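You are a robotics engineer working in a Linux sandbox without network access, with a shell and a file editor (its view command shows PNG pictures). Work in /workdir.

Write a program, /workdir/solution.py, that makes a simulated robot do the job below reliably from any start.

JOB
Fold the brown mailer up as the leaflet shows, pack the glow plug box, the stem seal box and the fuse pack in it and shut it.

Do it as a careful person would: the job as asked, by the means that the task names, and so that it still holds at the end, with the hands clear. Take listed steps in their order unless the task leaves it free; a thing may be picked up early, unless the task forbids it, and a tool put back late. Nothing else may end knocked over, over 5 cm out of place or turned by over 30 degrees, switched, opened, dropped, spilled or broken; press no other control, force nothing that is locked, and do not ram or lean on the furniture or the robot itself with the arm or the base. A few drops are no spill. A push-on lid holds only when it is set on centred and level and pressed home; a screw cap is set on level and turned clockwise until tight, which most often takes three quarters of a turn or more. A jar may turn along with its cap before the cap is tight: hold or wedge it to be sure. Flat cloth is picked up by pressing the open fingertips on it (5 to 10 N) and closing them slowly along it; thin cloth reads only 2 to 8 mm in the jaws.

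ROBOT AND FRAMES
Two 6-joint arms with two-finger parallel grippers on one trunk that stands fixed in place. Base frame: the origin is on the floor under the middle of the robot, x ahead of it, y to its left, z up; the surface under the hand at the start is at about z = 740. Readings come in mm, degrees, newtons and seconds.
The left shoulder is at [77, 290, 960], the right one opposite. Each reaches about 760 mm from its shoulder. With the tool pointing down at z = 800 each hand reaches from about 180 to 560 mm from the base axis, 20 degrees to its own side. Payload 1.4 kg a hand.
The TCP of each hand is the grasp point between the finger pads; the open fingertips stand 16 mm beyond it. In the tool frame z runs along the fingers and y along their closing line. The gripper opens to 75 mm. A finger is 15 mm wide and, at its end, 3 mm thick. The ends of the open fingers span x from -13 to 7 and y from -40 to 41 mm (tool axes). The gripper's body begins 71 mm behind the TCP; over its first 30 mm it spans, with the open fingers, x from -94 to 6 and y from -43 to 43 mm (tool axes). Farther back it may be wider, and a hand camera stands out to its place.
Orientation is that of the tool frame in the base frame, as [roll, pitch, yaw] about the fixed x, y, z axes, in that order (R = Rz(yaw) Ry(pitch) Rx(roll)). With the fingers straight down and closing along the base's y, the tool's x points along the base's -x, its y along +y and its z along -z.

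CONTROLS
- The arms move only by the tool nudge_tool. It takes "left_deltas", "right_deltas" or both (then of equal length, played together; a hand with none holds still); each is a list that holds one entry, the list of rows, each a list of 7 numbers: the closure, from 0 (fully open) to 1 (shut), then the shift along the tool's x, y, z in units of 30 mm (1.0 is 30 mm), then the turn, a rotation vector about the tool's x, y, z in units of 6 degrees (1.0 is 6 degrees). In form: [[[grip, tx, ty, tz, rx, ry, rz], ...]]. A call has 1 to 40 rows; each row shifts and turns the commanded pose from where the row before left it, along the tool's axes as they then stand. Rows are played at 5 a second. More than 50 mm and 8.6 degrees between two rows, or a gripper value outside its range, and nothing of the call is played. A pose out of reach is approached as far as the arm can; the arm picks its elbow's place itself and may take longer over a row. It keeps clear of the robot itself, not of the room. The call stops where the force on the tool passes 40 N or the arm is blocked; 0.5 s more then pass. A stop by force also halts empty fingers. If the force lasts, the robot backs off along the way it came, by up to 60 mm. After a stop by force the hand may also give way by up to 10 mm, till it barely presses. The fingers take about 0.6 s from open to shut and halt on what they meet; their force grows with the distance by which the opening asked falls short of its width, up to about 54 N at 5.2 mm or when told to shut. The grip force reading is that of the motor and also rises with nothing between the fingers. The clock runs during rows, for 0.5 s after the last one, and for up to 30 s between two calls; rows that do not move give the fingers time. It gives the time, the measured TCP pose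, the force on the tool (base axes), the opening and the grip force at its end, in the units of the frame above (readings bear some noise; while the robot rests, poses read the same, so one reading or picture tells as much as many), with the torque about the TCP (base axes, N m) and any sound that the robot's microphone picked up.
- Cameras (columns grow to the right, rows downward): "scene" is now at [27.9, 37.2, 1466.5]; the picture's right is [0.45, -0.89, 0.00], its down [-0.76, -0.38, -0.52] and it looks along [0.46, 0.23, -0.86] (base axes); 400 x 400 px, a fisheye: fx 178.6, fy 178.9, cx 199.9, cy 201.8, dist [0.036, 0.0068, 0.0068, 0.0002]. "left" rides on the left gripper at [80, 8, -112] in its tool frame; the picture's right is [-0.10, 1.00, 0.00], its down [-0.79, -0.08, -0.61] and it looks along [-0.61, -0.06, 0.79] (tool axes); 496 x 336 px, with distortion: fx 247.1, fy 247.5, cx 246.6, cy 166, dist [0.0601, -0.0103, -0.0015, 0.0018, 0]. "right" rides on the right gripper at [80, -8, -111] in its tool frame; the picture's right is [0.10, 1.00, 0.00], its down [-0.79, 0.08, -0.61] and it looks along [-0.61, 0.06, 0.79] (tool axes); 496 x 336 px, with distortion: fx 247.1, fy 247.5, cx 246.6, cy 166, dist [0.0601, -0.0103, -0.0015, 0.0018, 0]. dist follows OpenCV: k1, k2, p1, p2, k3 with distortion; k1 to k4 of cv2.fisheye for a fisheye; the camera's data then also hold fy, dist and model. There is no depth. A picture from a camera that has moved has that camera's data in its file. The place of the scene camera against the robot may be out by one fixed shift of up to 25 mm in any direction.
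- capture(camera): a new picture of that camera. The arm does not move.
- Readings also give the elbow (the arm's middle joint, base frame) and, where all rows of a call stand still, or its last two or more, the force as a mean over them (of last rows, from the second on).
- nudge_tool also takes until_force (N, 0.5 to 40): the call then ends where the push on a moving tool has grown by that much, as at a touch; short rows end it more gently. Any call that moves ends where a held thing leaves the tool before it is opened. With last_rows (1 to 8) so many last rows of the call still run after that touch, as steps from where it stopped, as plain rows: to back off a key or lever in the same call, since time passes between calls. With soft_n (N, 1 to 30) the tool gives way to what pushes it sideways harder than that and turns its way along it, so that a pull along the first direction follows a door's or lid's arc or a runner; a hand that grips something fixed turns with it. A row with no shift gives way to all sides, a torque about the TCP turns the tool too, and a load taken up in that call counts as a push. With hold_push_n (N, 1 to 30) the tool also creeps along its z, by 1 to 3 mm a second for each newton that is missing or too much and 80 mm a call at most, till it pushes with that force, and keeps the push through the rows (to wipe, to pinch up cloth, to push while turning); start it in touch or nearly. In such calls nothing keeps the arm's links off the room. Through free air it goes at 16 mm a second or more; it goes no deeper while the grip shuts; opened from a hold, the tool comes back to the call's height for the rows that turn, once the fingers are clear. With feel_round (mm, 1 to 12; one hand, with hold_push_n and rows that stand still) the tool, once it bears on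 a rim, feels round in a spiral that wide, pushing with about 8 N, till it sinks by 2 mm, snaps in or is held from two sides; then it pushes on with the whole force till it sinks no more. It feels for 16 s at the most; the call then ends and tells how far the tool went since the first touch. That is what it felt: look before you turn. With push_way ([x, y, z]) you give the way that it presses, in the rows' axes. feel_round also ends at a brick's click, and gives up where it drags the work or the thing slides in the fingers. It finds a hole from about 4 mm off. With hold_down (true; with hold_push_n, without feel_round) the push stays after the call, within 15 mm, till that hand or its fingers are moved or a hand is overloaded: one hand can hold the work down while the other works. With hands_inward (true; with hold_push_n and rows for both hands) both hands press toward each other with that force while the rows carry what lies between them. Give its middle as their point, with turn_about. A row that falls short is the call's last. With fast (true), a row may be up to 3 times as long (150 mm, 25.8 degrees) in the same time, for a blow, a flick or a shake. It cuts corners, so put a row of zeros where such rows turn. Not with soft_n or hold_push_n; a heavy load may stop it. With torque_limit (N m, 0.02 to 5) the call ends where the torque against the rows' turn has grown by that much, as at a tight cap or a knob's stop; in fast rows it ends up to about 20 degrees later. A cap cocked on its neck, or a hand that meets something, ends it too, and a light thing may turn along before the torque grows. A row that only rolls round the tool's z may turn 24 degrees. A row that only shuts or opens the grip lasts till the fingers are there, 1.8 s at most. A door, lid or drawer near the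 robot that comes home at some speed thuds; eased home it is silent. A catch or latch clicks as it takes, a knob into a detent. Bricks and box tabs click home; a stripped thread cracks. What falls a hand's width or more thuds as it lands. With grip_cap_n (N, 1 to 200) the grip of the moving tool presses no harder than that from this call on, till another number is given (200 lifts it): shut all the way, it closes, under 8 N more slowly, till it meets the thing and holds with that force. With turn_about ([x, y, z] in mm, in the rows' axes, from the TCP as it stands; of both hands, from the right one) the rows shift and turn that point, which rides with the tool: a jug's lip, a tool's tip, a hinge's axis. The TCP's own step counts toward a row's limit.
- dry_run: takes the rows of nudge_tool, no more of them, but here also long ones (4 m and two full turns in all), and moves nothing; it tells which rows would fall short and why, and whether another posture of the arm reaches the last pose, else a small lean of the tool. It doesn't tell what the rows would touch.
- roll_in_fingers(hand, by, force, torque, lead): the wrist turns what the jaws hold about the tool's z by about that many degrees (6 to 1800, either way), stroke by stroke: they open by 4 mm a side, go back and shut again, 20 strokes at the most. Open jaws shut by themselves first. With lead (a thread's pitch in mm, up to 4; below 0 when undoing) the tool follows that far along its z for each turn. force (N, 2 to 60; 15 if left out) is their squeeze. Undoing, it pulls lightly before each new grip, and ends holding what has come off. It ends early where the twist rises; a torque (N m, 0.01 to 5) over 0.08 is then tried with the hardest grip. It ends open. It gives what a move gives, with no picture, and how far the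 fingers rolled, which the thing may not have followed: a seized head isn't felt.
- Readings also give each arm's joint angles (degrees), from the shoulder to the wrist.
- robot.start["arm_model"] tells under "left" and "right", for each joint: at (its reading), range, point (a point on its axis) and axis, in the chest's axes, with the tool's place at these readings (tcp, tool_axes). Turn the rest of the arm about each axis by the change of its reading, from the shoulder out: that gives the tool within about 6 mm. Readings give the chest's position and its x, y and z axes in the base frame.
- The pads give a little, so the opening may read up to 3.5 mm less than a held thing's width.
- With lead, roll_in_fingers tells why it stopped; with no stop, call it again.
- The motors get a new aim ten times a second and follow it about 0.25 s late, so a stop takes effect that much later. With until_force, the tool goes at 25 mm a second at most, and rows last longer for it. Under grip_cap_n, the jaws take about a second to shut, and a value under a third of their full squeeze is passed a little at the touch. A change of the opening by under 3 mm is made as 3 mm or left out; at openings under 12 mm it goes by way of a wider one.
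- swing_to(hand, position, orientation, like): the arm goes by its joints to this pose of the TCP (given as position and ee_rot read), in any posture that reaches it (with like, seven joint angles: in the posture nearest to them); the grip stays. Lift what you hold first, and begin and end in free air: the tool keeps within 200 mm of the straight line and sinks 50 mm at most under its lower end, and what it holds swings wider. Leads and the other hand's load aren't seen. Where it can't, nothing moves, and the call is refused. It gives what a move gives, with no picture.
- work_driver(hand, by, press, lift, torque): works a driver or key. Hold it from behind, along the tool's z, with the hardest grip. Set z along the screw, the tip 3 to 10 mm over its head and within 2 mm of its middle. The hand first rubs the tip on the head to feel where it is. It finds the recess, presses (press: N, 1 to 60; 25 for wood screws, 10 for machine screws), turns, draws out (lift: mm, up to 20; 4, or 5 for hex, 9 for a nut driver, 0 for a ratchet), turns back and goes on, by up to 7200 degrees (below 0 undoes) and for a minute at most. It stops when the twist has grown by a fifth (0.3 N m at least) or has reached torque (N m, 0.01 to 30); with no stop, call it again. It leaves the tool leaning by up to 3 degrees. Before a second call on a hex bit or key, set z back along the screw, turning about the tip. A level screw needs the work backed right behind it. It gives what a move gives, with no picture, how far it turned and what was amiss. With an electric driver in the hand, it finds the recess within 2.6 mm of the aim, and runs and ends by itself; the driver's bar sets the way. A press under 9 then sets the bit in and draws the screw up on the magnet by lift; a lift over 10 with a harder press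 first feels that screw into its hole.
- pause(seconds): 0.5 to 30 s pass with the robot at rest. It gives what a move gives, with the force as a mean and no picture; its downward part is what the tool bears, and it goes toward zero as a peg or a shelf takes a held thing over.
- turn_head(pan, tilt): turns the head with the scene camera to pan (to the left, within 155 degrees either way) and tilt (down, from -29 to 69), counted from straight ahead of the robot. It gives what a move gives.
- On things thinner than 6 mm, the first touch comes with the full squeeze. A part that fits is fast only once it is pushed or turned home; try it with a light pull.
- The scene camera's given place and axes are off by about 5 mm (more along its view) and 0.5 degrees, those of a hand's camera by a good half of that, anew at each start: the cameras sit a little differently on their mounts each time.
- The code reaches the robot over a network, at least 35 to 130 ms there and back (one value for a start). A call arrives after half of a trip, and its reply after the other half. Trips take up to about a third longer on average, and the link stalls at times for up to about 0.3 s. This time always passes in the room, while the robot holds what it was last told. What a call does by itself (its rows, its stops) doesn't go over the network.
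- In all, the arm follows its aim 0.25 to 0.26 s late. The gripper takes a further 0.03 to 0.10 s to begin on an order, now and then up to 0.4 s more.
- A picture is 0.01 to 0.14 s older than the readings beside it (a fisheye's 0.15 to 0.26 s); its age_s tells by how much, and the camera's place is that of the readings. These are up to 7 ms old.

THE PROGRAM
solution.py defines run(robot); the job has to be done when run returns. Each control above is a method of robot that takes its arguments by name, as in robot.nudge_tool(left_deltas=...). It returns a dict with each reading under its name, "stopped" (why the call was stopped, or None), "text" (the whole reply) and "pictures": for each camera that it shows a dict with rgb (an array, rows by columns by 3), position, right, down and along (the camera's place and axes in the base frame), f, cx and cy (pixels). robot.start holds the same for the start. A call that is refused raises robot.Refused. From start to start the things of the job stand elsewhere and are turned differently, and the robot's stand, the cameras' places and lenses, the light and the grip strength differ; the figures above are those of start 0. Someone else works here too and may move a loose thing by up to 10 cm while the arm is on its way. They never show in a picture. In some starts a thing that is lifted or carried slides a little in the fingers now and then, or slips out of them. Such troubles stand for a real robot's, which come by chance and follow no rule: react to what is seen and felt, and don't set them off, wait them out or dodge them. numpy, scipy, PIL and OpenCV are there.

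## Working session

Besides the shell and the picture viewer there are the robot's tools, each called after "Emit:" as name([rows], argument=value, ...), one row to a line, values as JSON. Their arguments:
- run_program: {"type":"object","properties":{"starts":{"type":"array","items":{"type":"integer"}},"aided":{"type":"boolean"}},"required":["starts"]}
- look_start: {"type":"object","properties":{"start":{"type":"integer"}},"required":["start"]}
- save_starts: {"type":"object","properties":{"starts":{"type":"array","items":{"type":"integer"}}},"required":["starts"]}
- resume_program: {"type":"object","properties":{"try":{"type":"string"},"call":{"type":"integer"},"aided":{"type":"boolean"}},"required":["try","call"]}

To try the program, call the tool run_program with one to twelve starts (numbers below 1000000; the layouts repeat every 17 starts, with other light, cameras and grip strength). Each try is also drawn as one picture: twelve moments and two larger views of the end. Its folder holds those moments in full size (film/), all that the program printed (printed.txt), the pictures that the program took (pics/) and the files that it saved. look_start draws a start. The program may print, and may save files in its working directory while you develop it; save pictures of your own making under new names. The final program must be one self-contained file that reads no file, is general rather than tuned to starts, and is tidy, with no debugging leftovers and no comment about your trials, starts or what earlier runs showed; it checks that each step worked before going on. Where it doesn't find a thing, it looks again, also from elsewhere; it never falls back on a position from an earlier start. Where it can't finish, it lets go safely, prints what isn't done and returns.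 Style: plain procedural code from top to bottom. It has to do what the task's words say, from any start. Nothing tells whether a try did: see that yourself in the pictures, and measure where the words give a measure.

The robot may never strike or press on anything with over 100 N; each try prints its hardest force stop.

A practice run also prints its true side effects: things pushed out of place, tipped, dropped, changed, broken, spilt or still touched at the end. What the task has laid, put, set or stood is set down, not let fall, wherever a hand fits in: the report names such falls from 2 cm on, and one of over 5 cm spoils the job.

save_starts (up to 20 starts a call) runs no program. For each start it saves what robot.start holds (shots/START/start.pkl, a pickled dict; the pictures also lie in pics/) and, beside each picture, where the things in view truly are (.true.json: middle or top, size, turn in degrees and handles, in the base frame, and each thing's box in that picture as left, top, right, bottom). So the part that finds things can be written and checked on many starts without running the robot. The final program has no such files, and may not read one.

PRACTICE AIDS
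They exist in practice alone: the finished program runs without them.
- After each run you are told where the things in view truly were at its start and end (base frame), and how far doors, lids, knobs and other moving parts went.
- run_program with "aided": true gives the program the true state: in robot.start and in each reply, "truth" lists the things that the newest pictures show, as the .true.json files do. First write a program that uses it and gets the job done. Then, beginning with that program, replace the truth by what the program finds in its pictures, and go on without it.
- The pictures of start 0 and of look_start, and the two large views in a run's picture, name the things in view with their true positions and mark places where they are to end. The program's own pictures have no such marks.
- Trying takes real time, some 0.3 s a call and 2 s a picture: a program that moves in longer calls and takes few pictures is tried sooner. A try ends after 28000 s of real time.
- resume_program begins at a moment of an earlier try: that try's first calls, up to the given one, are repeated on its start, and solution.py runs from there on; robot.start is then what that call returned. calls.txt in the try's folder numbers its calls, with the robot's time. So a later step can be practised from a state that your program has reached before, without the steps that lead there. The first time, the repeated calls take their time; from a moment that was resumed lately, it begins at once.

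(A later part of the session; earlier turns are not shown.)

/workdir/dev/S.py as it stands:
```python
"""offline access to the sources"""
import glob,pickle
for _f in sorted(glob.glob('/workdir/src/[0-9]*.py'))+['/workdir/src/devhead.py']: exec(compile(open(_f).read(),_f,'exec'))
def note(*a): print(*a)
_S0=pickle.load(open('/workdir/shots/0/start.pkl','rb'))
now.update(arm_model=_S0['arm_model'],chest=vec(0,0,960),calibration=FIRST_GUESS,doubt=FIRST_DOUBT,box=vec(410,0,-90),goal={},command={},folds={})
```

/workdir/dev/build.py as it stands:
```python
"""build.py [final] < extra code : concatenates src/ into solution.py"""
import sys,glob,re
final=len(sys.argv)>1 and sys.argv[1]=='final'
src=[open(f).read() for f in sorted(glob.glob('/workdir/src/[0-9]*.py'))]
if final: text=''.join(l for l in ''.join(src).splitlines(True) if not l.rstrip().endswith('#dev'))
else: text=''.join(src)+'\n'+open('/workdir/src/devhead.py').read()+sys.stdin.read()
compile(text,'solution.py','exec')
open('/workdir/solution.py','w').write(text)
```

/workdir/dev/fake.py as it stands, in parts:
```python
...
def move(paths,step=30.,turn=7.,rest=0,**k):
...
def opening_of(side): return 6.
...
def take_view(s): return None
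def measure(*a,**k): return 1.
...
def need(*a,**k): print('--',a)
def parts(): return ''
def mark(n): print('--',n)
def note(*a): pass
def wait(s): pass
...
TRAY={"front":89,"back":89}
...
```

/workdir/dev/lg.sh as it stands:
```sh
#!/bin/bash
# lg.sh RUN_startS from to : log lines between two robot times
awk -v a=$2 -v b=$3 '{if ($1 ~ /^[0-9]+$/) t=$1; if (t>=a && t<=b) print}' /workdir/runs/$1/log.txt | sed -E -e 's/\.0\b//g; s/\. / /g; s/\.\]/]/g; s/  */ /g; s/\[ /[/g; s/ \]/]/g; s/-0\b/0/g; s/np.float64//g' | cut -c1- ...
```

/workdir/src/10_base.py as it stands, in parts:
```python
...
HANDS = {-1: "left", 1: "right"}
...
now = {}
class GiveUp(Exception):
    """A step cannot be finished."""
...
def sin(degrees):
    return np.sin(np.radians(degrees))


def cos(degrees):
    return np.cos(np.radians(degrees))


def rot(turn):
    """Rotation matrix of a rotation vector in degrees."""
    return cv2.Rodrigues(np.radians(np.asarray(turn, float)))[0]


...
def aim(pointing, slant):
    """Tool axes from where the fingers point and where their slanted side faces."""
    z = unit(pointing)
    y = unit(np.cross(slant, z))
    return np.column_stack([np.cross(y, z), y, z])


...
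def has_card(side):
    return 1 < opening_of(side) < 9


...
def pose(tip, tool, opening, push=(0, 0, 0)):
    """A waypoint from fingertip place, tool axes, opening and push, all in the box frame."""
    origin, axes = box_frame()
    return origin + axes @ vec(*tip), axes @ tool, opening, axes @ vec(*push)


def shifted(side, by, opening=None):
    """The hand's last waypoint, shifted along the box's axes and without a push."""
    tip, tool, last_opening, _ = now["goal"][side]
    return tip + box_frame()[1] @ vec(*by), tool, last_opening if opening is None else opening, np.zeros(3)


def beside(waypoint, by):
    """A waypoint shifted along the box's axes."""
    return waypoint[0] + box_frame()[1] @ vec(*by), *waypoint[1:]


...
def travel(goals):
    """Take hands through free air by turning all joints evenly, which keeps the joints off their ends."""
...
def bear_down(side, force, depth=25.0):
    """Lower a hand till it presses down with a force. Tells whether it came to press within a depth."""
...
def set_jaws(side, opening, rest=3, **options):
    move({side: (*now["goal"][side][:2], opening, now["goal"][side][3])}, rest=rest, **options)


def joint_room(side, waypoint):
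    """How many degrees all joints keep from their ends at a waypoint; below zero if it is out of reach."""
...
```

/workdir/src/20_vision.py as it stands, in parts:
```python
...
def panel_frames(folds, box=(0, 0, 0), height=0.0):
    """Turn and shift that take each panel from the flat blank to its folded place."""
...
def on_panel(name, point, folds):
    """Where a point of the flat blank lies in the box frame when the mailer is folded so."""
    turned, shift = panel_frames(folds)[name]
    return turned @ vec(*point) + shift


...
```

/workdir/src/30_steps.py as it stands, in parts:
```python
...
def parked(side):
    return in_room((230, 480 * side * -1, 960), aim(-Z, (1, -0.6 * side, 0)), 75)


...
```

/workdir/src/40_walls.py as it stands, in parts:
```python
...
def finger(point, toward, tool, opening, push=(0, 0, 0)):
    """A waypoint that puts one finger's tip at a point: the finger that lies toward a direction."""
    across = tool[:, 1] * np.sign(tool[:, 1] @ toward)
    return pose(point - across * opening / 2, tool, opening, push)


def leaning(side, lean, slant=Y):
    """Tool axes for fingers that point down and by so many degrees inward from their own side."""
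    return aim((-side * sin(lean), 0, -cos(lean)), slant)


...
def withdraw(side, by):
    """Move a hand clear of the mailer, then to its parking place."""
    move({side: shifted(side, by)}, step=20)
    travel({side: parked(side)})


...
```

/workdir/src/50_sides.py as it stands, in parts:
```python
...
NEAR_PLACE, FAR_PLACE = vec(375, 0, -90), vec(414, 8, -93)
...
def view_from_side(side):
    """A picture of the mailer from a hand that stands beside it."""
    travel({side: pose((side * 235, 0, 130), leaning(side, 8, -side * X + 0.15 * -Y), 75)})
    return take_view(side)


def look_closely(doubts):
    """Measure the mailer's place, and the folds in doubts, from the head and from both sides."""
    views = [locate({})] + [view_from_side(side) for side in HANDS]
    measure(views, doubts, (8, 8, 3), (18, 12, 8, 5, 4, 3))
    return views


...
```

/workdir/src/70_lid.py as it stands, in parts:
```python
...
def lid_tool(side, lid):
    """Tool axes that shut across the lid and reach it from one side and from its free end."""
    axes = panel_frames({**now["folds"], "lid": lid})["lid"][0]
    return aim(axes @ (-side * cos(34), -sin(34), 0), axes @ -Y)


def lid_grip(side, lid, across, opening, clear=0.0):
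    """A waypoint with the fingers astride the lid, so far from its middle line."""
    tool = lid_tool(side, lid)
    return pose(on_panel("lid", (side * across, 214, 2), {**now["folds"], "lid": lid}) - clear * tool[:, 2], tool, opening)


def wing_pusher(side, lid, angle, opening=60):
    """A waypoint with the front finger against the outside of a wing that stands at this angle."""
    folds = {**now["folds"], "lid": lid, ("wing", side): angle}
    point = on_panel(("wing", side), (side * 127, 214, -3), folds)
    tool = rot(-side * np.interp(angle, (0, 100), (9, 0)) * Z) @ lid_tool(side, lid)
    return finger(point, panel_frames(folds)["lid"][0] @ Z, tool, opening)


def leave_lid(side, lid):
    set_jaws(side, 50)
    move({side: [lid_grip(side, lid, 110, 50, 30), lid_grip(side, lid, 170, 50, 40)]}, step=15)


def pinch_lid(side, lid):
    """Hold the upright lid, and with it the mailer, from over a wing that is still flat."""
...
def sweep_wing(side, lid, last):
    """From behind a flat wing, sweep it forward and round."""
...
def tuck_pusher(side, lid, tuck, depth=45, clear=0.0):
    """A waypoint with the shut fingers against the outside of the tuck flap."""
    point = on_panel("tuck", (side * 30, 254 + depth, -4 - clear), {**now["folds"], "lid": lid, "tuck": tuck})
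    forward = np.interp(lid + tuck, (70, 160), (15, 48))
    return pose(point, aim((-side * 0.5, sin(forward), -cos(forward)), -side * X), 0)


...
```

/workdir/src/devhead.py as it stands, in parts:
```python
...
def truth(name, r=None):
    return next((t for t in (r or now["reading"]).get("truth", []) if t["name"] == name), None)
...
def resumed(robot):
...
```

```bash
cd /workdir && dev/lg.sh 062_start1750 919 1060 | cut -c1-210; python3 - <<'E'
import pickle,glob
v=pickle.load(open(sorted(glob.glob('/workdir/runs/062_start1750/view*.pkl'))[-1],'rb'))
for t in v['truth']: print(str(t)[:260])
E
grep -h "short by" runs/062_start1735/log.txt | head -2 | cut -c60-330
```

```text
940 pinch_lid r[76 57 157] e[-1 -1 3] F[-2 -1 -1] o66 
942 pinch_lid r[76 58 156] e[-1 -1 2] F[-1 0 -2] o2 box(420,6,-93) B=90 lid=2
943 pinch_lid r[76 50 156] e[-1 -2 3] F[-1 -2 -5] o2 lid=6
951 sweep_wing l[-120 102 158] e[0 -6 -2] F[0 -5 1] o60 Lw=0
956 sweep_wing l[-75 47 154] e[-2 -5 1] F[1 4 -1] o60 box(421,7,-93) Lw=120
959 fold_wings l[-65 48 152] e[-2 -3 -1] F[0 2 2] o21 box(424,7,-94) Lw=151 lid=5
961 fold_wings l[-64 49 153] e[-1 -2 0] F[3 -3 0] o6 box(422,6,-93) Lw=172 lid=6 Rw=1
962 leave_lid r[76 52 154] e[-1 0 1] F[0 -1 0] o50 box(422,5,-92)
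965 leave_lid r[203 51 175] e[-1 3 -1] F[1 3 0] o50 B=91 lid=5
968 sweep_wing r[116 104 163] e[-3 -4 3] F[0 0 -1] o60 Rw=2
974 sweep_wing r[84 46 151] e[1 -2 -2] F[-3 3 -1] o60 box(420,6,-92) Rw=109
978 fold_wings l[-62 0 129] e[1 -2 1] F[0 -1 -4] o6 r[82 -1 122] e[-1 -1 -2] F[-2 -1 -2] o60 box(423,5,-91) lid=44 Rw=112
980 fold_wings r[128 4 128] e[0 4 -1] F[1 -1 2] o60 lid=45 Rw=88
981 fold_wings r[190 6 167] e[2 7 -2] F[1 -1 3] o60 F=90
=== MARK wings t 982.1 (423,5,-91) F=90 Lfe=90 Li=88 Lo=90 Lt=91 Ri=89 B=91 Lbe=90 Lw=172 lid=45 Rfe=90 Ro=90 Rbe=90 Rt=91 Rw=88 own [420 7 -94]
990 tuck_in r[30 -40 212] e[0 -3 1] F[-3 2 1] o0 
996 tuck_in r[29 -25 107] e[-1 -1 -2] F[-3 5 -2] o0 box(438,7,-88) lid=48 tuck=117
998 tuck_in l[-65 5 122] e[-2 7 -1] F[1 -3 -3] o6 r[31 -26 97] e[1 -2 -5] F[1 3 -3] o0 box(439,7,-87) lid=51 tuck=118
999 tuck_in l[-66 2 118] e[-3 7 0] F[0 0 -3] o6 r[32 -27 91] e[2 -2 -5] F[-1 3 -3] o0 box(440,8,-87) lid=55 tuck=117
1000 tuck_in l[-66 -1 114] e[-3 7 0] F[-1 -2 -3] o6 r[31 -31 83] e[1 -3 -6] F[0 2 -2] o0 box(439,8,-87) lid=59 tuck=114
1001 tuck_in l[-66 -3 109] e[-3 7 1] F[0 -3 -2] o6 r[29 -34 78] e[-1 -2 -5] F[-1 2 -2] o0 box(440,9,-87) lid=62 tuck=110
1002 tuck_in l[-66 -5 105] e[-3 7 1] F[-1 -3 -3] o6 r[28 -38 77] e[-2 1 0] F[-1 1 -3] o0 lid=66 tuck=107
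1005 tuck_in r[27 -73 102] e[-3 1 0] F[0 -1 2] o0 box(436,9,-87) F=89 lid=67 tuck=105
1009 press_lid r[14 -22 118] e[-1 5 2] F[-1 -1 -3] o0 box(435,9,-87)
=== MARK tucked t 1009.9 (435,9,-87) F=89 Lfe=90 Li=88 Lo=90 Lt=91 Ri=89 B=91 Lbe=90 Lw=172 lid=67 Rfe=90 Ro=90 Rbe=90 tuck=105 Rt=91 Rw=88 own [420 7 -94]
1011 press_lid l[-64 -11 103] e[-1 1 -1] F[1 -1 4] o20 
1015 press_lid l[-139 -22 108] e[2 1 0] F[-1 0 3] o20 box(436,9,-88)
1024 press_lid r[13 -30 83] e[-2 6 4] F[-1 0 -4] o0 lid=86 tuck=93
1032 press_lid r[13 -30 73] e[-2 6 6] F[-3 1 -12] o0 lid=92 tuck=88
1035 press_lid r[15 -32 105] e[0 4 -3] F[0 -1 2] o0 
1036 press_lid r[93 -31 136] e[-2 5 -2] F[3 -3 0] o0 
measured [430.2 8.6 -90.7] {} 51 of 182
measured [437.2 10.1 -87.6] {} 309 of 456
peek box(436,9,-88) F=89 Li=88 Lw=103 Lo=90 Lt=91 lid=92 Rw=89 Ro=90 Rt=91
peek box(436,9,-88) B=91 F=89 Li=88 Lw=103 Lo=90 Lt=91 lid=92 Ri=89 Rw=89 Ro=90 Rt=91 tuck=88
=== MARK shut t 1059.1 (436,9,-88) F=89 Lfe=90 Li=88 Lo=90 Lt=91 Ri=89 B=91 Lbe=90 Lw=103 lid=92 Rfe=90 Ro=90 Rbe=90 tuck=88 Rt=91 Rw=89 own [437 10 -88]
{'name': 'brown mailer', 'centre': [436.0, 9.0, 741.0], 'size': [206.0, 123.0, 3.0], 'yaw': -88.0, 'tilt': 0, 'foot_top_z': [740.0, 743.0]}
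-0.] o53   !! right hand out of reach, approached as far as the arm can: row 2 (row 2: the arm is stretched; short by 12.0 mm and 0.0 degrees)
 o75   !! right hand out of reach, approached as far as the arm can: row 14 (row 14: joint 4 at its end (1 is at the shoulder); short by 31.0 mm and 3.0 degrees
```

```bash
cd /workdir && python3 - <<'E'
import pickle,glob
for f in sorted(glob.glob('/workdir/runs/062_start1750/view*.pkl'))[::-1]:
    v=pickle.load(open(f,'rb'))
    if v['truth'] and len(v['truth'])>8:
        for t in v['truth']:
            if 'wing' in t['name'] or 'tuck' in t['name'] or t['name'].endswith('lid') or 'left inner' in t['name']: print(str(t)[:400])
        break
E
ls runs/062_start1750 | grep -v view | head; ls runs | head -3; cat runs/062_start1750/printed.txt | tail -5 | cut -c1-400
```

```text
{'name': 'brown mailer lid', 'centre': [436.0, 9.0, 812.0], 'moves': 'turns', 'axis': [0.04, -1.0, 0.0], 'pivot': [496.0, 11.0, 814.0], 'now': 91.5, 'shut_open': [90.0, 0.0]}
{'name': 'brown mailer tuck flap', 'centre': [377.0, 6.0, 777.0], 'handles': [[377.0, 6.0, 752.0]], 'moves': 'turns', 'axis': [0.04, -1.0, 0.0], 'pivot': [377.0, 6.0, 810.0], 'now': 88.1, 'shut_open': [90.0, 0.0]}
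{'name': 'brown mailer left lid wing', 'centre': [434.0, 95.0, 786.0], 'handles': [[423.0, 88.0, 757.0]], 'moves': 'turns', 'axis': [-1.0, -0.04, -0.04], 'pivot': [434.0, 101.0, 812.0], 'now': 103.2, 'shut_open': [90.0, 0.0]}
{'name': 'brown mailer left inner wall', 'centre': [432.0, 105.0, 778.0], 'handles': [[432.0, 105.0, 750.0]], 'moves': 'turns', 'axis': [1.0, 0.04, 0.0], 'pivot': [432.0, 106.0, 814.0], 'now': 88.2, 'shut_open': [90.0, 0.0]}
calls.txt
film
film.png
log.txt
marks.pkl
pics
printed.txt
solution.py
002_start1
003_start11
004_start11
```

```bash
cd /workdir
python3 dev/build.py <<'E'
def run(robot):
    resumed(robot)
    now["folds"]["back"]=90; lid=7
    pinch_lid(1, lid)
    sweep_wing(-1, lid, 130)
    for hold in (0, 2, 4, 8, 16, 30):
        move({-1:[lid_grip(-1,lid,63,o) for o in (52,40,28,20)]})
        t0=now["reading"]["t"]
        set_jaws(-1,0,3)
        if hold: wait(hold)
        t1=now["reading"]["t"]
        move({-1:[lid_grip(-1,lid,63,60), lid_grip(-1,lid,112,66)]}, step=15, rest=3)
        r=robot.capture(camera="scene"); w=truth("brown mailer left lid wing",r)
        wait(10)
        r=robot.capture(camera="scene"); w2=truth("brown mailer left lid wing",r)
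        print("hold",round(t1-t0,1),w and w["now"],w2 and w2["now"])
        move({-1:[wing_pusher(-1,lid,a) for a in (90,110,130)]},step=8)
E
```

```text
(no output)
```

Emit:
resume_program(try="062_start1750", call=510, aided=true)

```text
start 1750: the program ran to its end; ended at 1132 s after 59 calls; force stops 0; side effects: parts mailer lid is still touched; parts mailer right dust is still touched; parts mailer left dust is still touched; picture: runs/063_start1750/film.png
truly, at the start (base frame, mm): brown mailer middle [353.0, 68.0, 741.0], turned -115.0 degrees; glow plug box middle [404.0, 443.0, 748.0], turned -127.0 degrees; brown mailer inside top [356.0, 66.0, 743.0], turned -115.0 degrees; stem seal box middle [391.0, -429.0, 748.0], turned -172.0 degrees; fuse pack middle [419.0, -292.0, 748.0], turned 106.0 degrees; brown mailer right inner wall middle [259.0, -130.0, 741.0], turned to 0.0 degrees (shut 90.0, open 0.0); brown mailer front wall middle [265.0, 110.0, 741.0], turned to 0.0 degrees (shut 90.0, open 0.0); brown mailer right wall top middle [275.0, -95.0, 741.0], turned to 0.0 degrees (shut 90.0, open 0.0); brown mailer left front ear middle [320.0, 225.0, 741.0], turned to -0.0 degrees (shut 90.0, open 0.0); brown mailer right outer wall middle [293.0, -59.0, 741.0], turned to 0.0 degrees (shut 90.0, open 0.0); brown mailer right back ear middle [385.0, -89.0, 741.0], turned to 0.0 degrees (shut 90.0, open 0.0); brown mailer left outer wall middle [413.0, 194.0, 741.0], turned to 0.0 degrees (shut 90.0, open 0.0); brown mailer left wall top middle [430.0, 230.0, 741.0], turned to 0.0 degrees (shut 90.0, open 0.0); brown mailer right front ear middle [211.0, -6.0, 741.0], turned to -0.0 degrees (shut 90.0, open 0.0);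 brown mailer back wall middle [441.0, 25.0, 741.0], turned to -0.0 degrees (shut 90.0, open 0.0); brown mailer right lid wing middle [477.0, -124.0, 741.0], turned to 0.0 degrees (shut 90.0, open 0.0)
truly, at the end (base frame, mm): brown mailer middle [423.0, 7.0, 741.0], turned -93.0 degrees; glow plug box middle [425.0, 4.0, 768.0], turned 86.0 degrees; brown mailer inside top [427.0, 7.0, 743.0], turned -93.0 degrees; stem seal box middle [422.0, 35.0, 751.0], turned 178.0 degrees; fuse pack middle [420.0, -26.0, 751.0], turned 177.0 degrees; brown mailer left lid wing middle [457.0, 83.0, 871.0], turned to 122.6 degrees (shut 90.0, open 0.0); brown mailer right lid wing middle [469.0, -115.0, 874.0], turned to 0.5 degrees (shut 90.0, open 0.0); brown mailer lid middle [476.0, 4.0, 874.0], turned to 6.0 degrees (shut 90.0, open 0.0); brown mailer left wall top middle [428.0, 107.0, 814.0], turned to 91.2 degrees (shut 90.0, open 0.0); brown mailer right wall top middle [418.0, -93.0, 814.0], turned to 90.8 degrees (shut 90.0, open 0.0); brown mailer tuck flap middle [464.0, 5.0, 966.0], turned to -0.0 degrees (shut 90.0, open 0.0); brown mailer left back ear middle [461.0, 105.0, 776.0], turned to 89.6 degrees (shut 90.0, open 0.0); brown mailer right back ear middle [451.0, -95.0, 776.0], turned to 89.6 degrees (shut 90.0, open 0.0); brown mailer left inner wall middle [428.0, 103.0, 778.0], turned to 88.3 degrees (shut 90.0, open 0.0); brown mailer left outer wall middle [428.0, 110.0, 778.0], turned to 89.6 degrees (shut 90.0, open 0.0); brown mailer right inner wall middle [418.0, -89.0, 778.0], turned to 88.7 degrees (shut 90.0, open 0.0)
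truly, parts that move: brown mailer right inner wall turns from 90 (shut) to 0 (open) degrees: 0 at the start, 0 to 112.2 on the way, 88.7 at the end; brown mailer front wall turns from 90 (shut) to 0 (open) degrees: 0 at the start, -0.4 to 125.6 on the way, 89.4 at the end; brown mailer right wall top turns from 90 (shut) to 0 (open) degrees: 0 at the start, -0.1 to 99.1 on the way, 90.8 at the end; brown mailer left front ear turns from 90 (shut) to 0 (open) degrees: -0 at the start, -0 to 164.9 on the way, 89.5 at the end; brown mailer right outer wall turns from 90 (shut) to 0 (open) degrees: 0 at the start, 0 to 90.4 on the way, 89.6 at the end; brown mailer right back ear turns from 90 (shut) to 0 (open) degrees: 0 at the start, 0 to 172 on the way, 89.6 at the end; brown mailer left outer wall turns from 90 (shut) to 0 (open) degrees: 0 at the start, -1.6 to 90.3 on the way, 89.6 at the end; brown mailer left wall top turns from 90 (shut) to 0 (open) degrees: 0 at the start, -0.1 to 99.3 on the way, 91.2 at the end
hold 2.1 93.3 93.3
hold 4.1 100.9 100.8
hold 6.1 None None
hold 10.1 None None
hold 18.1 None None
hold 32.1 None None
```

```bash
cd /workdir && dev/lg.sh 063_start1750 950 1140 | cut -c1-130
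```

```text
951 sweep_wing l[-120 103 159] e[0 -5 -1] F[0 -5 1] o60 Lbe=90
956 sweep_wing l[-74 47 154] e[-1 -5 1] F[2 5 -2] o60 box(421,7,-93) Li=88 Lw=121 lid=5
958 run l[-64 46 152] e[-1 -5 -1] F[2 -4 0] o20 box(423,7,-94) Lw=149
960 run l[-64 49 153] e[-1 -3 -1] F[2 -4 -1] o6 box(422,6,-93) Lw=172 lid=6
963 run l[-112 51 153] e[0 0 -1] F[-1 4 -1] o66 Lw=93
976 run l[-73 49 154] e[0 -3 1] F[1 5 -2] o60 Lw=124
978 run l[-63 48 152] e[0 -4 -2] F[1 -1 2] o20 box(424,7,-94) Lw=153
979 run l[-63 50 152] e[0 -2 -1] F[1 -3 0] o6 box(422,7,-93) Lw=172
984 run l[-111 51 152] e[1 -1 -2] F[-2 4 -1] o66 box(423,7,-93) Lw=101
997 run l[-74 47 152] e[-1 -5 -1] F[1 4 -2] o60 Lw=122
999 run l[-63 47 151] e[0 -5 -2] F[1 -2 2] o20 box(424,7,-94) Lw=152
1000 run l[-63 49 152] e[0 -2 -2] F[2 -1 1] o6 box(422,7,-93) Lw=172 Rw=1
1007 run l[-112 51 151] e[0 -1 -2] F[-2 4 0] o66 Lw=103 Rw=0
1020 run l[-73 47 153] e[0 -5 0] F[0 2 0] o60 
1022 run l[-62 48 153] e[1 -3 0] F[-1 3 1] o20 box(424,7,-94)
1024 run l[-62 49 153] e[1 -2 0] F[2 -5 0] o6 box(423,7,-93)
1035 run l[-113 52 155] e[-1 1 2] F[-1 4 -1] o66 
1047 run l[-72 48 154] e[0 -4 1] F[0 4 -1] o60 
1049 run l[-62 47 152] e[1 -4 -1] F[1 -3 1] o20 box(424,7,-94)
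1051 run l[-63 49 152] e[0 -2 -1] F[2 -3 0] o6 box(423,7,-93) Rw=1
1070 run l[-113 50 153] e[-1 -1 0] F[-1 4 -2] o66 Rw=0
1082 run l[-73 48 154] e[0 -5 0] F[0 3 -1] o60 
1085 run l[-62 47 152] e[1 -4 -1] F[1 -1 0] o20 box(424,7,-94)
1086 run l[-63 49 153] e[0 -2 -1] F[1 -3 -1] o6 box(423,7,-93)
1119 run l[-113 50 153] e[-1 -1 0] F[-1 4 -1] o66 
1132 run l[-73 47 153] e[0 -5 0] F[1 4 -1] o60 
```

```bash
cd /workdir
python3 dev/build.py <<'E'
def run(robot):
    resumed(robot)
    now["folds"]["back"]=90; lid=7
    def seen(n):
        r=robot.capture(camera="scene"); w=truth("brown mailer "+n+" lid wing",r); return w and w["now"]
    pinch_lid(1, lid)
    sweep_wing(-1, lid, 130)
    def flat(s):
        move({s:[lid_grip(s,lid,63,o) for o in (52,40,28,20)]}); set_jaws(s,0,3); wait(10)
    flat(-1)
    set_jaws(-1,13)
    move({-1:shifted(-1,(0,-5,40))},step=8,rest=3)
    move({-1:shifted(-1,(-60,0,10),66)},step=20,rest=3)
    print("snap",seen("left"),parts())
    sweep_wing(-1, lid, 130); flat(-1)
    leave_lid(1,lid)
    def back(a):
        folds={**now["folds"],"lid":lid,("wing",1):a}
        return finger(on_panel(("wing",1),(135,214,6),folds),-Y,lid_tool(1,lid),0)
    move({1:[beside(back(20),(70,-20,20)),back(20)]},step=15)
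    move({1:[back(a) for a in range(0,-76,-15)]},step=6,rest=2); wait(10)
    print("reverse",seen("right"))
    move({1:[back(a) for a in range(-60,21,20)]+[beside(back(20),(70,-20,20))]},step=10,rest=2)
    a=seen("right");print("rest",a)
    start=wing_pusher(1,lid,-75)
    move({1:[beside(start,(70,0,70)),start]},step=15)
    move({1:[wing_pusher(1,lid,a) for a in np.linspace(-60,130,14)]},step=6,rest=1)
    flat(1); print(opening_of(1))
    move({1:[lid_grip(1,lid,63,60), lid_grip(1,lid,112,66)]}, step=15, rest=3)
    print("after reverse",seen("right"))
E
```

```text
(no output)
```

Emit:
resume_program(try="062_start1750", call=510, aided=true)

```text
start 1750: the program ran to its end; ended at 1052 s after 40 calls; force stops 0; side effects: parts mailer lid is still touched; parts mailer left dust is still touched; picture: runs/064_start1750/film.png
truly, at the start (base frame, mm): brown mailer middle [353.0, 68.0, 741.0], turned -115.0 degrees; glow plug box middle [404.0, 443.0, 748.0], turned -127.0 degrees; brown mailer inside top [356.0, 66.0, 743.0], turned -115.0 degrees; stem seal box middle [391.0, -429.0, 748.0], turned -172.0 degrees; fuse pack middle [419.0, -292.0, 748.0], turned 106.0 degrees; brown mailer right inner wall middle [259.0, -130.0, 741.0], turned to 0.0 degrees (shut 90.0, open 0.0); brown mailer front wall middle [265.0, 110.0, 741.0], turned to 0.0 degrees (shut 90.0, open 0.0); brown mailer right wall top middle [275.0, -95.0, 741.0], turned to 0.0 degrees (shut 90.0, open 0.0); brown mailer left front ear middle [320.0, 225.0, 741.0], turned to -0.0 degrees (shut 90.0, open 0.0); brown mailer right outer wall middle [293.0, -59.0, 741.0], turned to 0.0 degrees (shut 90.0, open 0.0); brown mailer right back ear middle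 [385.0, -89.0, 741.0], turned to 0.0 degrees (shut 90.0, open 0.0); brown mailer left outer wall middle [413.0, 194.0, 741.0], turned to 0.0 degrees (shut 90.0, open 0.0); brown mailer left wall top middle [430.0, 230.0, 741.0], turned to 0.0 degrees (shut 90.0, open 0.0); brown mailer right front ear middle [211.0, -6.0, 741.0], turned to -0.0 degrees (shut 90.0, open 0.0); brown mailer back wall middle [441.0, 25.0, 741.0], turned to -0.0 degrees (shut 90.0, open 0.0); brown mailer right lid wing middle [477.0, -124.0, 741.0], turned to 0.0 degrees (shut 90.0, open 0.0)
truly, at the end (base frame, mm): brown mailer middle [425.0, 6.0, 741.0], turned -92.0 degrees; glow plug box middle [422.0, 3.0, 768.0], turned 88.0 degrees; brown mailer inside top [429.0, 6.0, 743.0], turned -92.0 degrees; stem seal box middle [420.0, 34.0, 751.0], turned 179.0 degrees; fuse pack middle [420.0, -28.0, 751.0], turned 179.0 degrees; brown mailer left lid wing middle [476.0, 69.0, 874.0], turned to 172.0 degrees (shut 90.0, open 0.0); brown mailer right lid wing middle [448.0, -81.0, 871.0], turned to 103.1 degrees (shut 90.0, open 0.0); brown mailer lid middle [478.0, 4.0, 874.0], turned to 5.7 degrees (shut 90.0, open 0.0); brown mailer right wall top middle [421.0, -94.0, 814.0], turned to 90.8 degrees (shut 90.0, open 0.0); brown mailer tuck flap middle [467.0, 4.0, 966.0], turned to -0.0 degrees (shut 90.0, open 0.0); brown mailer left wall top middle [428.0, 106.0, 814.0], turned to 91.2 degrees (shut 90.0, open 0.0); brown mailer right back ear middle [454.0, -95.0, 776.0], turned to 89.6 degrees (shut 90.0, open 0.0); brown mailer left back ear middle [461.0, 105.0, 776.0], turned to 89.6 degrees (shut 90.0, open 0.0); brown mailer right outer wall middle [421.0, -98.0, 778.0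], turned to 89.6 degrees (shut 90.0, open 0.0); brown mailer right inner wall middle [421.0, -91.0, 778.0], turned to 88.6 degrees (shut 90.0, open 0.0); brown mailer left inner wall middle [428.0, 102.0, 778.0], turned to 88.2 degrees (shut 90.0, open 0.0)
truly, parts that move: brown mailer right inner wall turns from 90 (shut) to 0 (open) degrees: 0 at the start, 0 to 88.6 on the way, 88.6 at the end; brown mailer front wall turns from 90 (shut) to 0 (open) degrees: 0 at the start, 0 to 89.5 on the way, 89.5 at the end; brown mailer right wall top turns from 90 (shut) to 0 (open) degrees: 0 at the start, 0 to 90.9 on the way, 90.8 at the end; brown mailer left front ear turns from 90 (shut) to 0 (open) degrees: -0 at the start, -0 to 89.6 on the way, 89.6 at the end; brown mailer right outer wall turns from 90 (shut) to 0 (open) degrees: 0 at the start, 0 to 89.6 on the way, 89.6 at the end; brown mailer right back ear turns from 90 (shut) to 0 (open) degrees: 0 at the start, 0 to 89.6 on the way, 89.6 at the end; brown mailer left outer wall turns from 90 (shut) to 0 (open) degrees: 0 at the start, 0 to 89.6 on the way, 89.6 at the end; brown mailer left wall top turns from 90 (shut) to 0 (open) degrees: 0 at the start, 0 to 91.3 on the way, 91.2 at the end
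snap None box(424,7,-94) B=91 Lw=103 Lt=91 lid=6 Rbe=90 Rfe=90 Ri=89 Ro=90 Rt=91
reverse -13.1
rest -1.4
6.3
after reverse None
```

```bash
cd /workdir
sed -n 60,80p dev/fake.py; cat dev/chk.py | head -30; cat > dev/t1.py <<'E'
import fake,S
from fake import *
F={'front':90,'back':90,'lid':7}
for s in HANDS:
    F.update({('front ear',s):90,('back ear',s):90,('outer',s):90,('top',s):90,('inner',s):90,('wing',s):93})
def tg(side,tuck,skew,lid=7):
    axes, shift = panel_frames({**now["folds"], "tuck": tuck,'lid':lid})["tuck"]
    tool = aim(axes @ (-side * cos(skew), -sin(skew), 0), axes @ -Y)
    return pose(axes @ (side * 72, 288, 1.5) + shift, tool, 0)
for box in [(414,8,-93),(390,0,-90),(440,0,-90)]:
    start(box,F);print(box)
    for s in HANDS:
        for skew in (20,34,45): print(s,skew,[round(joint_room(s,tg(s,t,skew))) for t in (0,25,50,75,100)],[round(joint_room(s,tg(s,t,skew,25))) for t in (0,25,50,75,100)])
    print('push',[round(joint_room(1,tuck_pusher(1,l,t))) for l,t in [(7,40),(7,55),(20,55),(35,58),(50,65),(52,90),(54,117),(54,140),(68,125)]])
    for down in (35,45,60):
        print('stop',down,[round(joint_room(-1,pose((0,68,45),aim((cos(down)*cos(y),-cos(down)*sin(y),-sin(down)),X),0))) for y in (-10,0,10,20,30)])
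E
cd dev && python3 t1.py
```

```text
        now['goal'][s]=parked(s);g=now['goal'][s];now['command'][s]=(0,0,arm_angles(s,g[0]-g[1]@TIP,g[1]))
def push_of(s): return vec(0,0,-30)
import S as _S
for _n in 'parts push_of move tip_of opening_of take_view locate need measure mark note wait'.split(): setattr(_S,_n,globals()[_n])

TRAY={"front":89,"back":89}
for _s in (1,-1): TRAY.update({(n,_s):90 for n in("front ear","back ear","outer","top","inner")})
from S import *
now['box']=WORKPLACE.copy()
LIM=np.array([[-148,173],[-88,118],[2,175],[-88,88],[2,178],[-118,118.]])
def cloud(o,side=1):
    P=[];lab=[]
    for z in np.r_[16:-60:-4,-60]:
        xs=np.interp(-z,[-16,0,20,45,60],[-7,-16,-35,-62,-94]);t=np.interp(-z,[-16,0,30,60],[2.5,5,12,24])
        for s in(-1,1):
            for x in np.linspace(xs,6,max(3,int((6-xs)/6))):
                for y in (0,t): P.append((x,s*(o/2+y),z));lab.append((0 if z>-15 else 1)+(0 if s<0 else 10))
    for x in np.linspace(-94,6,11):
        for y in np.linspace(-43,43,9):
            for z in(-60,-75,-90): P.append((x,y,z));lab.append(2)
    for z in np.linspace(-90,-260,14):
        for a in range(0,360,30): P.append((-43.6+33*cos(a),33*sin(a),z));lab.append(3)
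    for d in np.ndindex(3,3,3): P.append(vec(88,-8*side,-118)+rot(-38*Y)@((vec(*d)-1)*[21,21,12]));lab.append(4)
    for x in range(0,80,10): P.append((x,-8*side,-128));lab.append(4)
    return np.array(P)-TIP,np.array(lab)
SD={}
for n,(_,_,_,ol) in PANELS.items():
    m=np.zeros((1000,1000),np.uint8);cv2.fillPoly(m,[np.int32(np.round(np.array(ol)+500))],1);SD[n]=cv2.distanceTransform(1-m,cv2.DIST_L2,5)
LABEL={0:'tip-',10:'tip+',1:'fin-',11:'fin+',2:'body',3:'wrist',4:'cam'}
def check(side,tip,tool,o,folds=None,skip=()):
    p,T,_,_=pose(tip,tool,o);q=arm_angles(side,p-T@TIP,T);c=arm_chain(side,q)
    mg=np.minimum(q-LIM[:,0],LIM[:,1]-q);m=mg.min() if np.linalg.norm(c[0]-p+T@TIP)<2 else -99
    P,lab=cloud(o,side);P=P@tool.T+tip;far=(lab%10>0)
    out=dict(m=round(m),j=int(mg.argmin()),z=round(P[far,2].min()),zt=round(P[~far,2].min()),x=round((P@box_frame()[1].T)[:,0].min()+now['box'][0]),P=P)
    if folds is not None:
        hits=[]
        for n,(R,t) in panel_frames(folds).items():
(414, 8, -93)
-1 20 [18, 19, 20, 18, -14] [19, 20, 20, -14, -41]
-1 34 [22, 22, 24, 13, -25] [21, 23, 17, -25, -53]
-1 45 [20, 20, 22, 10, -33] [19, 21, 16, -34, -60]
1 20 [2, 7, 15, 12, -14] [4, 12, 11, -16, -37]
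1 34 [8, 11, 17, 8, -26] [8, 14, 11, -28, -52]
1 45 [9, 11, 16, 6, -35] [8, 13, 12, -36, -61]
push [40, 42, 50, 60, 46, 37, 34, 36, 33]
stop 35 [43, 37, 34, 16, -76]
stop 45 [52, 47, 43, 20, -73]
stop 60 [55, 46, 35, 21, -67]
(390, 0, -90)
-1 20 [10, 14, 19, 11, -18] [11, 16, 11, -20, -43]
-1 34 [14, 16, 20, 7, -30] [13, 17, 10, -32, -58]
-1 45 [13, 14, 19, 4, -39] [12, 16, 11, -42, -67]
1 20 [10, 14, 19, 11, -18] [11, 16, 11, -19, -43]
1 34 [14, 16, 20, 7, -30] [13, 17, 10, -32, -58]
1 45 [13, 14, 19, 4, -39] [12, 16, 11, -42, -67]
push [41, 43, 50, 55, 40, 31, 28, 30, 27]
stop 35 [47, 40, 35, 33, -86]
stop 45 [55, 49, 45, 35, 12]
stop 60 [61, 53, 43, 32, 18]
(440, 0, -90)
-1 20 [12, 15, 20, 18, -9] [13, 18, 19, -10, -34]
-1 34 [16, 17, 21, 14, -20] [15, 19, 18, -21, -47]
-1 45 [15, 16, 20, 11, -28] [14, 18, 17, -29, -55]
1 20 [12, 15, 20, 18, -9] [13, 18, 19, -10, -34]
1 34 [15, 17, 21, 14, -20] [15, 19, 18, -21, -46]
1 45 [15, 16, 20, 11, -28] [14, 18, 17, -29, -55]
push [36, 39, 48, 63, 47, 38, 34, 37, 34]
stop 35 [45, 38, 34, -67, -73]
stop 45 [53, 48, 40, -6, -70]
stop 60 [52, 42, 29, -84, -67]
```

```bash
cd /workdir && cat > src/70_lid.py <<'E'


# ---------------------------------------------------------------- wings, tuck flap and lid

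def edge_grip(side, panel, across, opening, clear=0.0):
    """A waypoint with the fingers astride the lid or the tuck flap, from one side and so far from its middle."""
    axes, shift = panel_frames(now["folds"])[panel]
    tool = aim(axes @ (-side * cos(34), -sin(34), 0), axes @ -Y)
    return pose(axes @ (side * across, 214 if panel == "lid" else 288, 2) + shift - clear * tool[:, 2], tool, opening)


def pinch_edge(side, panel, across):
    """Pinch the lid, from over a flat wing, or the tuck flap. Tells whether the card is in the fingers."""
    travel({side: edge_grip(side, panel, 170, 66, 50)})
    move({side: [edge_grip(side, panel, 110, 66, 30), edge_grip(side, panel, across, 66)]}, step=15, rest=1)
    set_jaws(side, 0, 4)
    return has_card(side)


def leave_edge(side, panel, opening):
    set_jaws(side, opening)
    move({side: [edge_grip(side, panel, 110, opening, 20), edge_grip(side, panel, 170, opening, 40)]}, step=15)


def hold_lid(side, panel, across):
    """Hold the upright lid, and with it the mailer, by its own edge or by the tuck flap's."""
    for _ in range(3):
        if pinch_edge(side, panel, across):
            now["folds"]["lid"] = 7
            move({side: edge_grip(side, panel, across, 0)}, step=5, rest=1)
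            return
        note("RETRY lid")  #dev
        leave_edge(side, panel, 66)
        measure([take_view(0), view_from_side(side)], {"lid": 3}, (8, 8, 3))
    raise GiveUp("the lid could not be held")


def wing_pusher(side, angle):
    """A waypoint with the front finger against the outside of a wing that stands at this angle."""
    folds = {**now["folds"], ("wing", side): angle}
    tool = rot(-side * np.interp(angle, (0, 100), (9, 0)) * Z) @ to_box_axes(edge_grip(side, "lid", 0, 0)[1])
    return finger(on_panel(("wing", side), (side * 127, 214, -3), folds), -Y, tool, 60)


def fold_wing(side):
    """Sweep a wing round and pinch it flat for a moment only, after which it springs back to square."""
    for _ in range(3):
        start = wing_pusher(side, -42)
        travel({side: beside(start, (side * 90, 0, 40))})
        move({side: start}, step=20)
        move({side: [wing_pusher(side, angle) for angle in np.linspace(-10, 130, 10)]}, step=6, rest=1)
        move({side: [edge_grip(side, "lid", 63, opening) for opening in (52, 40, 28, 20)]})
        set_jaws(side, 0)
        folded = 4 < opening_of(side) < 10
        move({side: edge_grip(side, "lid", 63, 60)}, rest=1)
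        leave_edge(side, "lid", 60)
        if folded:
            now["folds"]["wing", side] = 92
            return
        note("RETRY wing")  #dev
    raise GiveUp("a wing of the lid could not be folded")


def crease_tuck_flap(side):
    """Bend the pinched tuck flap forward and let it go, so that it stays half bent."""
    def bent(*stations):
        path = []
        for now["folds"]["lid"], now["folds"]["tuck"] in stations:
            path.append(edge_grip(side, "tuck", 72, 0)[:3] + (-3 * Z,))
        return path

    move({side: bent(*np.linspace((7, 0), (2, 86), 8))}, step=8, turn=5)
    wait(5)
    move({side: bent(*np.linspace((2, 86), (4, 48), 4))}, step=8, turn=5)
    leave_edge(side, "tuck", 30)
    withdraw(side, (side * 30, 0, 0))


def fold_lid_flaps():
    """Fold both wings and the tuck flap, each hand in turn holding the lid for the other."""
    now["folds"].update(back=90, lid=0)
    look_closely({"lid": 3})
    now["folds"]["lid"] += 2
    hold_lid(1, "lid", 77)
    fold_wing(-1)
    hold_lid(-1, "tuck", 72)
    leave_edge(1, "lid", 50)
    fold_wing(1)
    withdraw(1, (30, 0, 0))
    crease_tuck_flap(-1)


def tuck_pusher(lid, tuck, force=0.0, clear=0.0):
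    """A waypoint with the right hand's shut fingers against the outside of the tuck flap."""
    axes, shift = panel_frames({**now["folds"], "lid": lid, "tuck": tuck})["tuck"]
    forward = np.interp(lid + tuck, (70, 160), (15, 48))
    return pose(axes @ (5, 299, -4 - clear) + shift, aim((-0.5, sin(forward), -cos(forward)), -X), 0, force * axes[:, 2])


def back_stop(force=0.0, clear=0.0):
    """A waypoint with the left hand's shut fingers against the outside of the back wall."""
    return pose((0, 66 + clear, 42), aim((cos(12), -sin(12), -1), X), 0, -force * Y)


def lid_presser(lid, clear=0.0):
    """A waypoint with the right hand's shut fingers on top of the lid, near its front edge."""
    point = on_panel("lid", (15, 232, -3 - clear), {**now["folds"], "lid": lid})
    return pose(point, aim((-0.5, sin(15), -cos(15)), -X), 0)


def tuck_in():
    """With a finger on the tuck flap, bring the lid down and steer the flap inside the front wall."""
    lid, tuck = now["folds"]["lid"], now["folds"]["tuck"]
    above = tuck_pusher(lid, tuck, clear=25)
    travel({1: beside(above, (110, 0, 10))})
    move({1: [above, tuck_pusher(lid, tuck, clear=5)]}, step=15)
    move({1: [tuck_pusher(*station, 1) for station in np.linspace((lid, tuck), (48, tuck + 6), 6)]}, step=6, rest=1)
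    travel({-1: beside(back_stop(clear=25), (-130, 10, 90))})
    move({-1: [back_stop(clear=25), back_stop(clear=3)]}, step=15, rest=1)
    stations = [*np.linspace((48, tuck + 6, 1.5), (50, 120, 4), 7), (54, 120, 4), (58, 119, 4), (63, 116, 3.5), (68, 112, 3)]
    for lid, tuck, force in stations:
        move({1: tuck_pusher(lid, tuck, force), -1: back_stop(force * -cos(lid + tuck))}, step=4, rest=1)
    now["folds"].update(lid=68, tuck=104)
    move({1: [tuck_pusher(68, 100), tuck_pusher(66, 92, clear=12)], -1: back_stop(clear=15)}, step=4)
    move({1: [shifted(1, 65 * Z), lid_presser(66, 15)], -1: shifted(-1, (-110, 10, 90))}, step=12)
    travel({-1: parked(-1)})


def press_lid():
    move({1: [lid_presser(lid) for lid in range(66, 91, 4)]}, step=4, rest=1)
    bear_down(1, 12, 12)
    set_jaws(1, 0)
    move({1: shifted(1, 40 * Z)}, step=5, rest=2)
    now["folds"].update(lid=90, tuck=90)
    move({1: shifted(1, (80, 0, 30))}, step=20)
    look_closely({})
    for side in HANDS:  #dev
        travel({side: pose((side * 20, -10, 130), leaning(side, 0, -side * X - 0.3 * Y), 75)}); take_view(side); note("peek", parts()); travel({side: parked(side)})  #dev
E
python3 - <<'E'
s=open('/workdir/src/70_lid.py').read()
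s=s.replace('''    tool = rot(-side * np.interp(angle, (0, 100), (9, 0)) * Z) @ to_box_axes(edge_grip(side, "lid", 0, 0)[1])
''','''    tool = rot(-side * np.interp(angle, (0, 100), (9, 0)) * Z) @ edge_tool(side, "lid")
''')
s=s.replace('''def edge_grip(side, panel, across, opening, clear=0.0):
    """A waypoint with the fingers astride the lid or the tuck flap, from one side and so far from its middle."""
    axes, shift = panel_frames(now["folds"])[panel]
    tool = aim(axes @ (-side * cos(34), -sin(34), 0), axes @ -Y)
    return pose(axes @ (side * across, 214 if panel == "lid" else 288, 2) + shift - clear * tool[:, 2], tool, opening)
''','''def edge_tool(side, panel):
    """Tool axes that shut across the lid or the tuck flap and reach it from one side and from its free end."""
    axes = panel_frames(now["folds"])[panel][0]
    return aim(axes @ (-side * cos(34), -sin(34), 0), axes @ -Y)


def edge_grip(side, panel, across, opening, clear=0.0):
    """A waypoint with the fingers astride the lid or the tuck flap, so far from its middle line."""
    tool = edge_tool(side, panel)
    point = on_panel(panel, (side * across, 214 if panel == "lid" else 288, 2), now["folds"])
    return pose(point - clear * tool[:, 2], tool, opening)
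''')
open('/workdir/src/70_lid.py','w').write(s)
E
cat dev/S.py; cat > dev/tlid.py <<'E'
import fake,S
from fake import *
F={**TRAY,'back':90,'lid':0}
start(FAR_PLACE,F)
fold_lid_flaps();print('--');now['folds'].update(lid=4,tuck=48)
# follow the folds while driving
_tp=S.tuck_pusher
def tp(l,t,*a,**k):
    r=_tp(l,t,*a,**k);now['folds'].update(lid=l,tuck=t);return r
S.tuck_pusher=tp
tuck_in();press_lid()
E
cd dev && python3 tlid.py
```

```text
"""offline access to the sources"""
import glob,pickle
for _f in sorted(glob.glob('/workdir/src/[0-9]*.py'))+['/workdir/src/devhead.py']: exec(compile(open(_f).read(),_f,'exec'))
def note(*a): print(*a)
_S0=pickle.load(open('/workdir/shots/0/start.pkl','rb'))
now.update(arm_model=_S0['arm_model'],chest=vec(0,0,960),calibration=FIRST_GUESS,doubt=FIRST_DOUBT,box=vec(410,0,-90),goal={},command={},folds={})
pinch_edge:21  r wing+:4body
set_jaws:296  r wing+:0fin-
hold_lid:36  r wing+:0fin-
fold_wing:57  l wing-:1fin+
fold_wing:58  l wing-:0body
set_jaws:296  l lid:0fin- wing-:0fin-
fold_wing:61  l wing-:0body
set_jaws:296  l wing-:0body
leave_edge:28  l wing-:6body
pinch_edge:20  l m3j3
pinch_edge:21  l m7j3
set_jaws:296  r wing+:4body
fold_wing:56  r m5j5
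fold_wing:57  r m6j5 wing+:1fin-
fold_wing:58  r m7j5 wing+:0body
set_jaws:296  r m7j5 lid:0fin- wing+:0fin-
fold_wing:61  r m7j5 wing+:0body
set_jaws:296  r m7j5 wing+:0body
leave_edge:28  r m9j5 wing+:6body
crease_tuck_flap:78  l m5j3
crease_tuck_flap:80  l m5j3
--
tuck_in:124  l m-5j3
tuck_in:125  l m0j3 back:0fin- lid:0fin-
tuck_in:128  l back:0fin- lid:0fin-
tuck_in:128  l back:0fin- lid:0fin-
tuck_in:128  l back:0fin- lid:0fin-
tuck_in:128  l back:0fin- lid:0fin-
tuck_in:128  l back:0fin- lid:0fin-
tuck_in:128  l back:0fin- lid:0fin-
tuck_in:128  l back:0fin- lid:0fin-
tuck_in:128  l back:0fin- lid:0fin-
tuck_in:128  l back:0fin- lid:0fin-
tuck_in:128  l back:0fin- lid:0fin-
tuck_in:128  l back:0fin- lid:0fin-
tuck_in:130  l back:4fin- lid:4fin-
tuck_in:131  l m4j3
tuck_in:132  l m6j3
press_lid:136  r lid:0fin+ tuck:0fin+
set_jaws:296  r lid:0fin- tuck:0fin+
press_lid:139  r lid:0fin- tuck:0fin+
```

```bash
cd /workdir && python3 - <<'E'
s=open('/workdir/src/70_lid.py').read()
s=s.replace('''    travel({side: edge_grip(side, panel, 170, 66, 50)})
    move({side: [edge_grip(side, panel, 110, 66, 30), edge_grip(side, panel, across, 66)]}, step=15, rest=1)''','''    travel({side: edge_grip(side, panel, 185, 66, 20)})
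    move({side: [edge_grip(side, panel, 120, 66, 15), edge_grip(side, panel, across, 66)]}, step=15, rest=1)''')
s=s.replace('''    move({side: [edge_grip(side, panel, 110, opening, 20), edge_grip(side, panel, 170, opening, 40)]}, step=15)''','''    move({side: [edge_grip(side, panel, 120, opening, 15), edge_grip(side, panel, 185, opening, 20)]}, step=15)''')
s=s.replace("pose((0, 66 + clear, 42)","pose((0, 68 + clear, 42)")
s=s.replace('''    travel({-1: beside(back_stop(clear=25), (-130, 10, 90))})
    move({-1: [back_stop(clear=25), back_stop(clear=3)]}, step=15, rest=1)''','''    travel({-1: beside(back_stop(), (-170, 0, 25))})
    move({-1: [beside(back_stop(clear=18), (-120, 0, 10)), back_stop(clear=18), back_stop(clear=3)]}, step=15, rest=1)''')
s=s.replace("-1: shifted(-1, (-110, 10, 90))}","-1: [shifted(-1, (-120, 0, 10)), shifted(-1, (-170, -15, 25))]}")
open('/workdir/src/70_lid.py','w').write(s)
E
cd dev && python3 tlid.py | uniq | grep -v "fold_wing\|set_jaws"; cd .. && python3 dev/build.py <<'E'
def run(robot):
    resumed(robot)
    fold_lid_flaps(); need("flaps")
    tuck_in(); mark("tucked"); press_lid(); need("shut")
E
```

```text
pinch_edge:21  r wing+:4body
hold_lid:36  r wing+:0fin-
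leave_edge:28  l wing-:6body
pinch_edge:20  l m9j3
leave_edge:28  r wing+:6body
crease_tuck_flap:78  l m5j3
crease_tuck_flap:80  l m5j3
--
tuck_in:125  l back:2fin- lid:2fin-
tuck_in:128  l back:0fin- lid:0fin-
tuck_in:130  l back:6fin- lid:6fin-
press_lid:136  r lid:0fin+ tuck:0fin+
press_lid:139  r lid:0fin- tuck:0fin+
```

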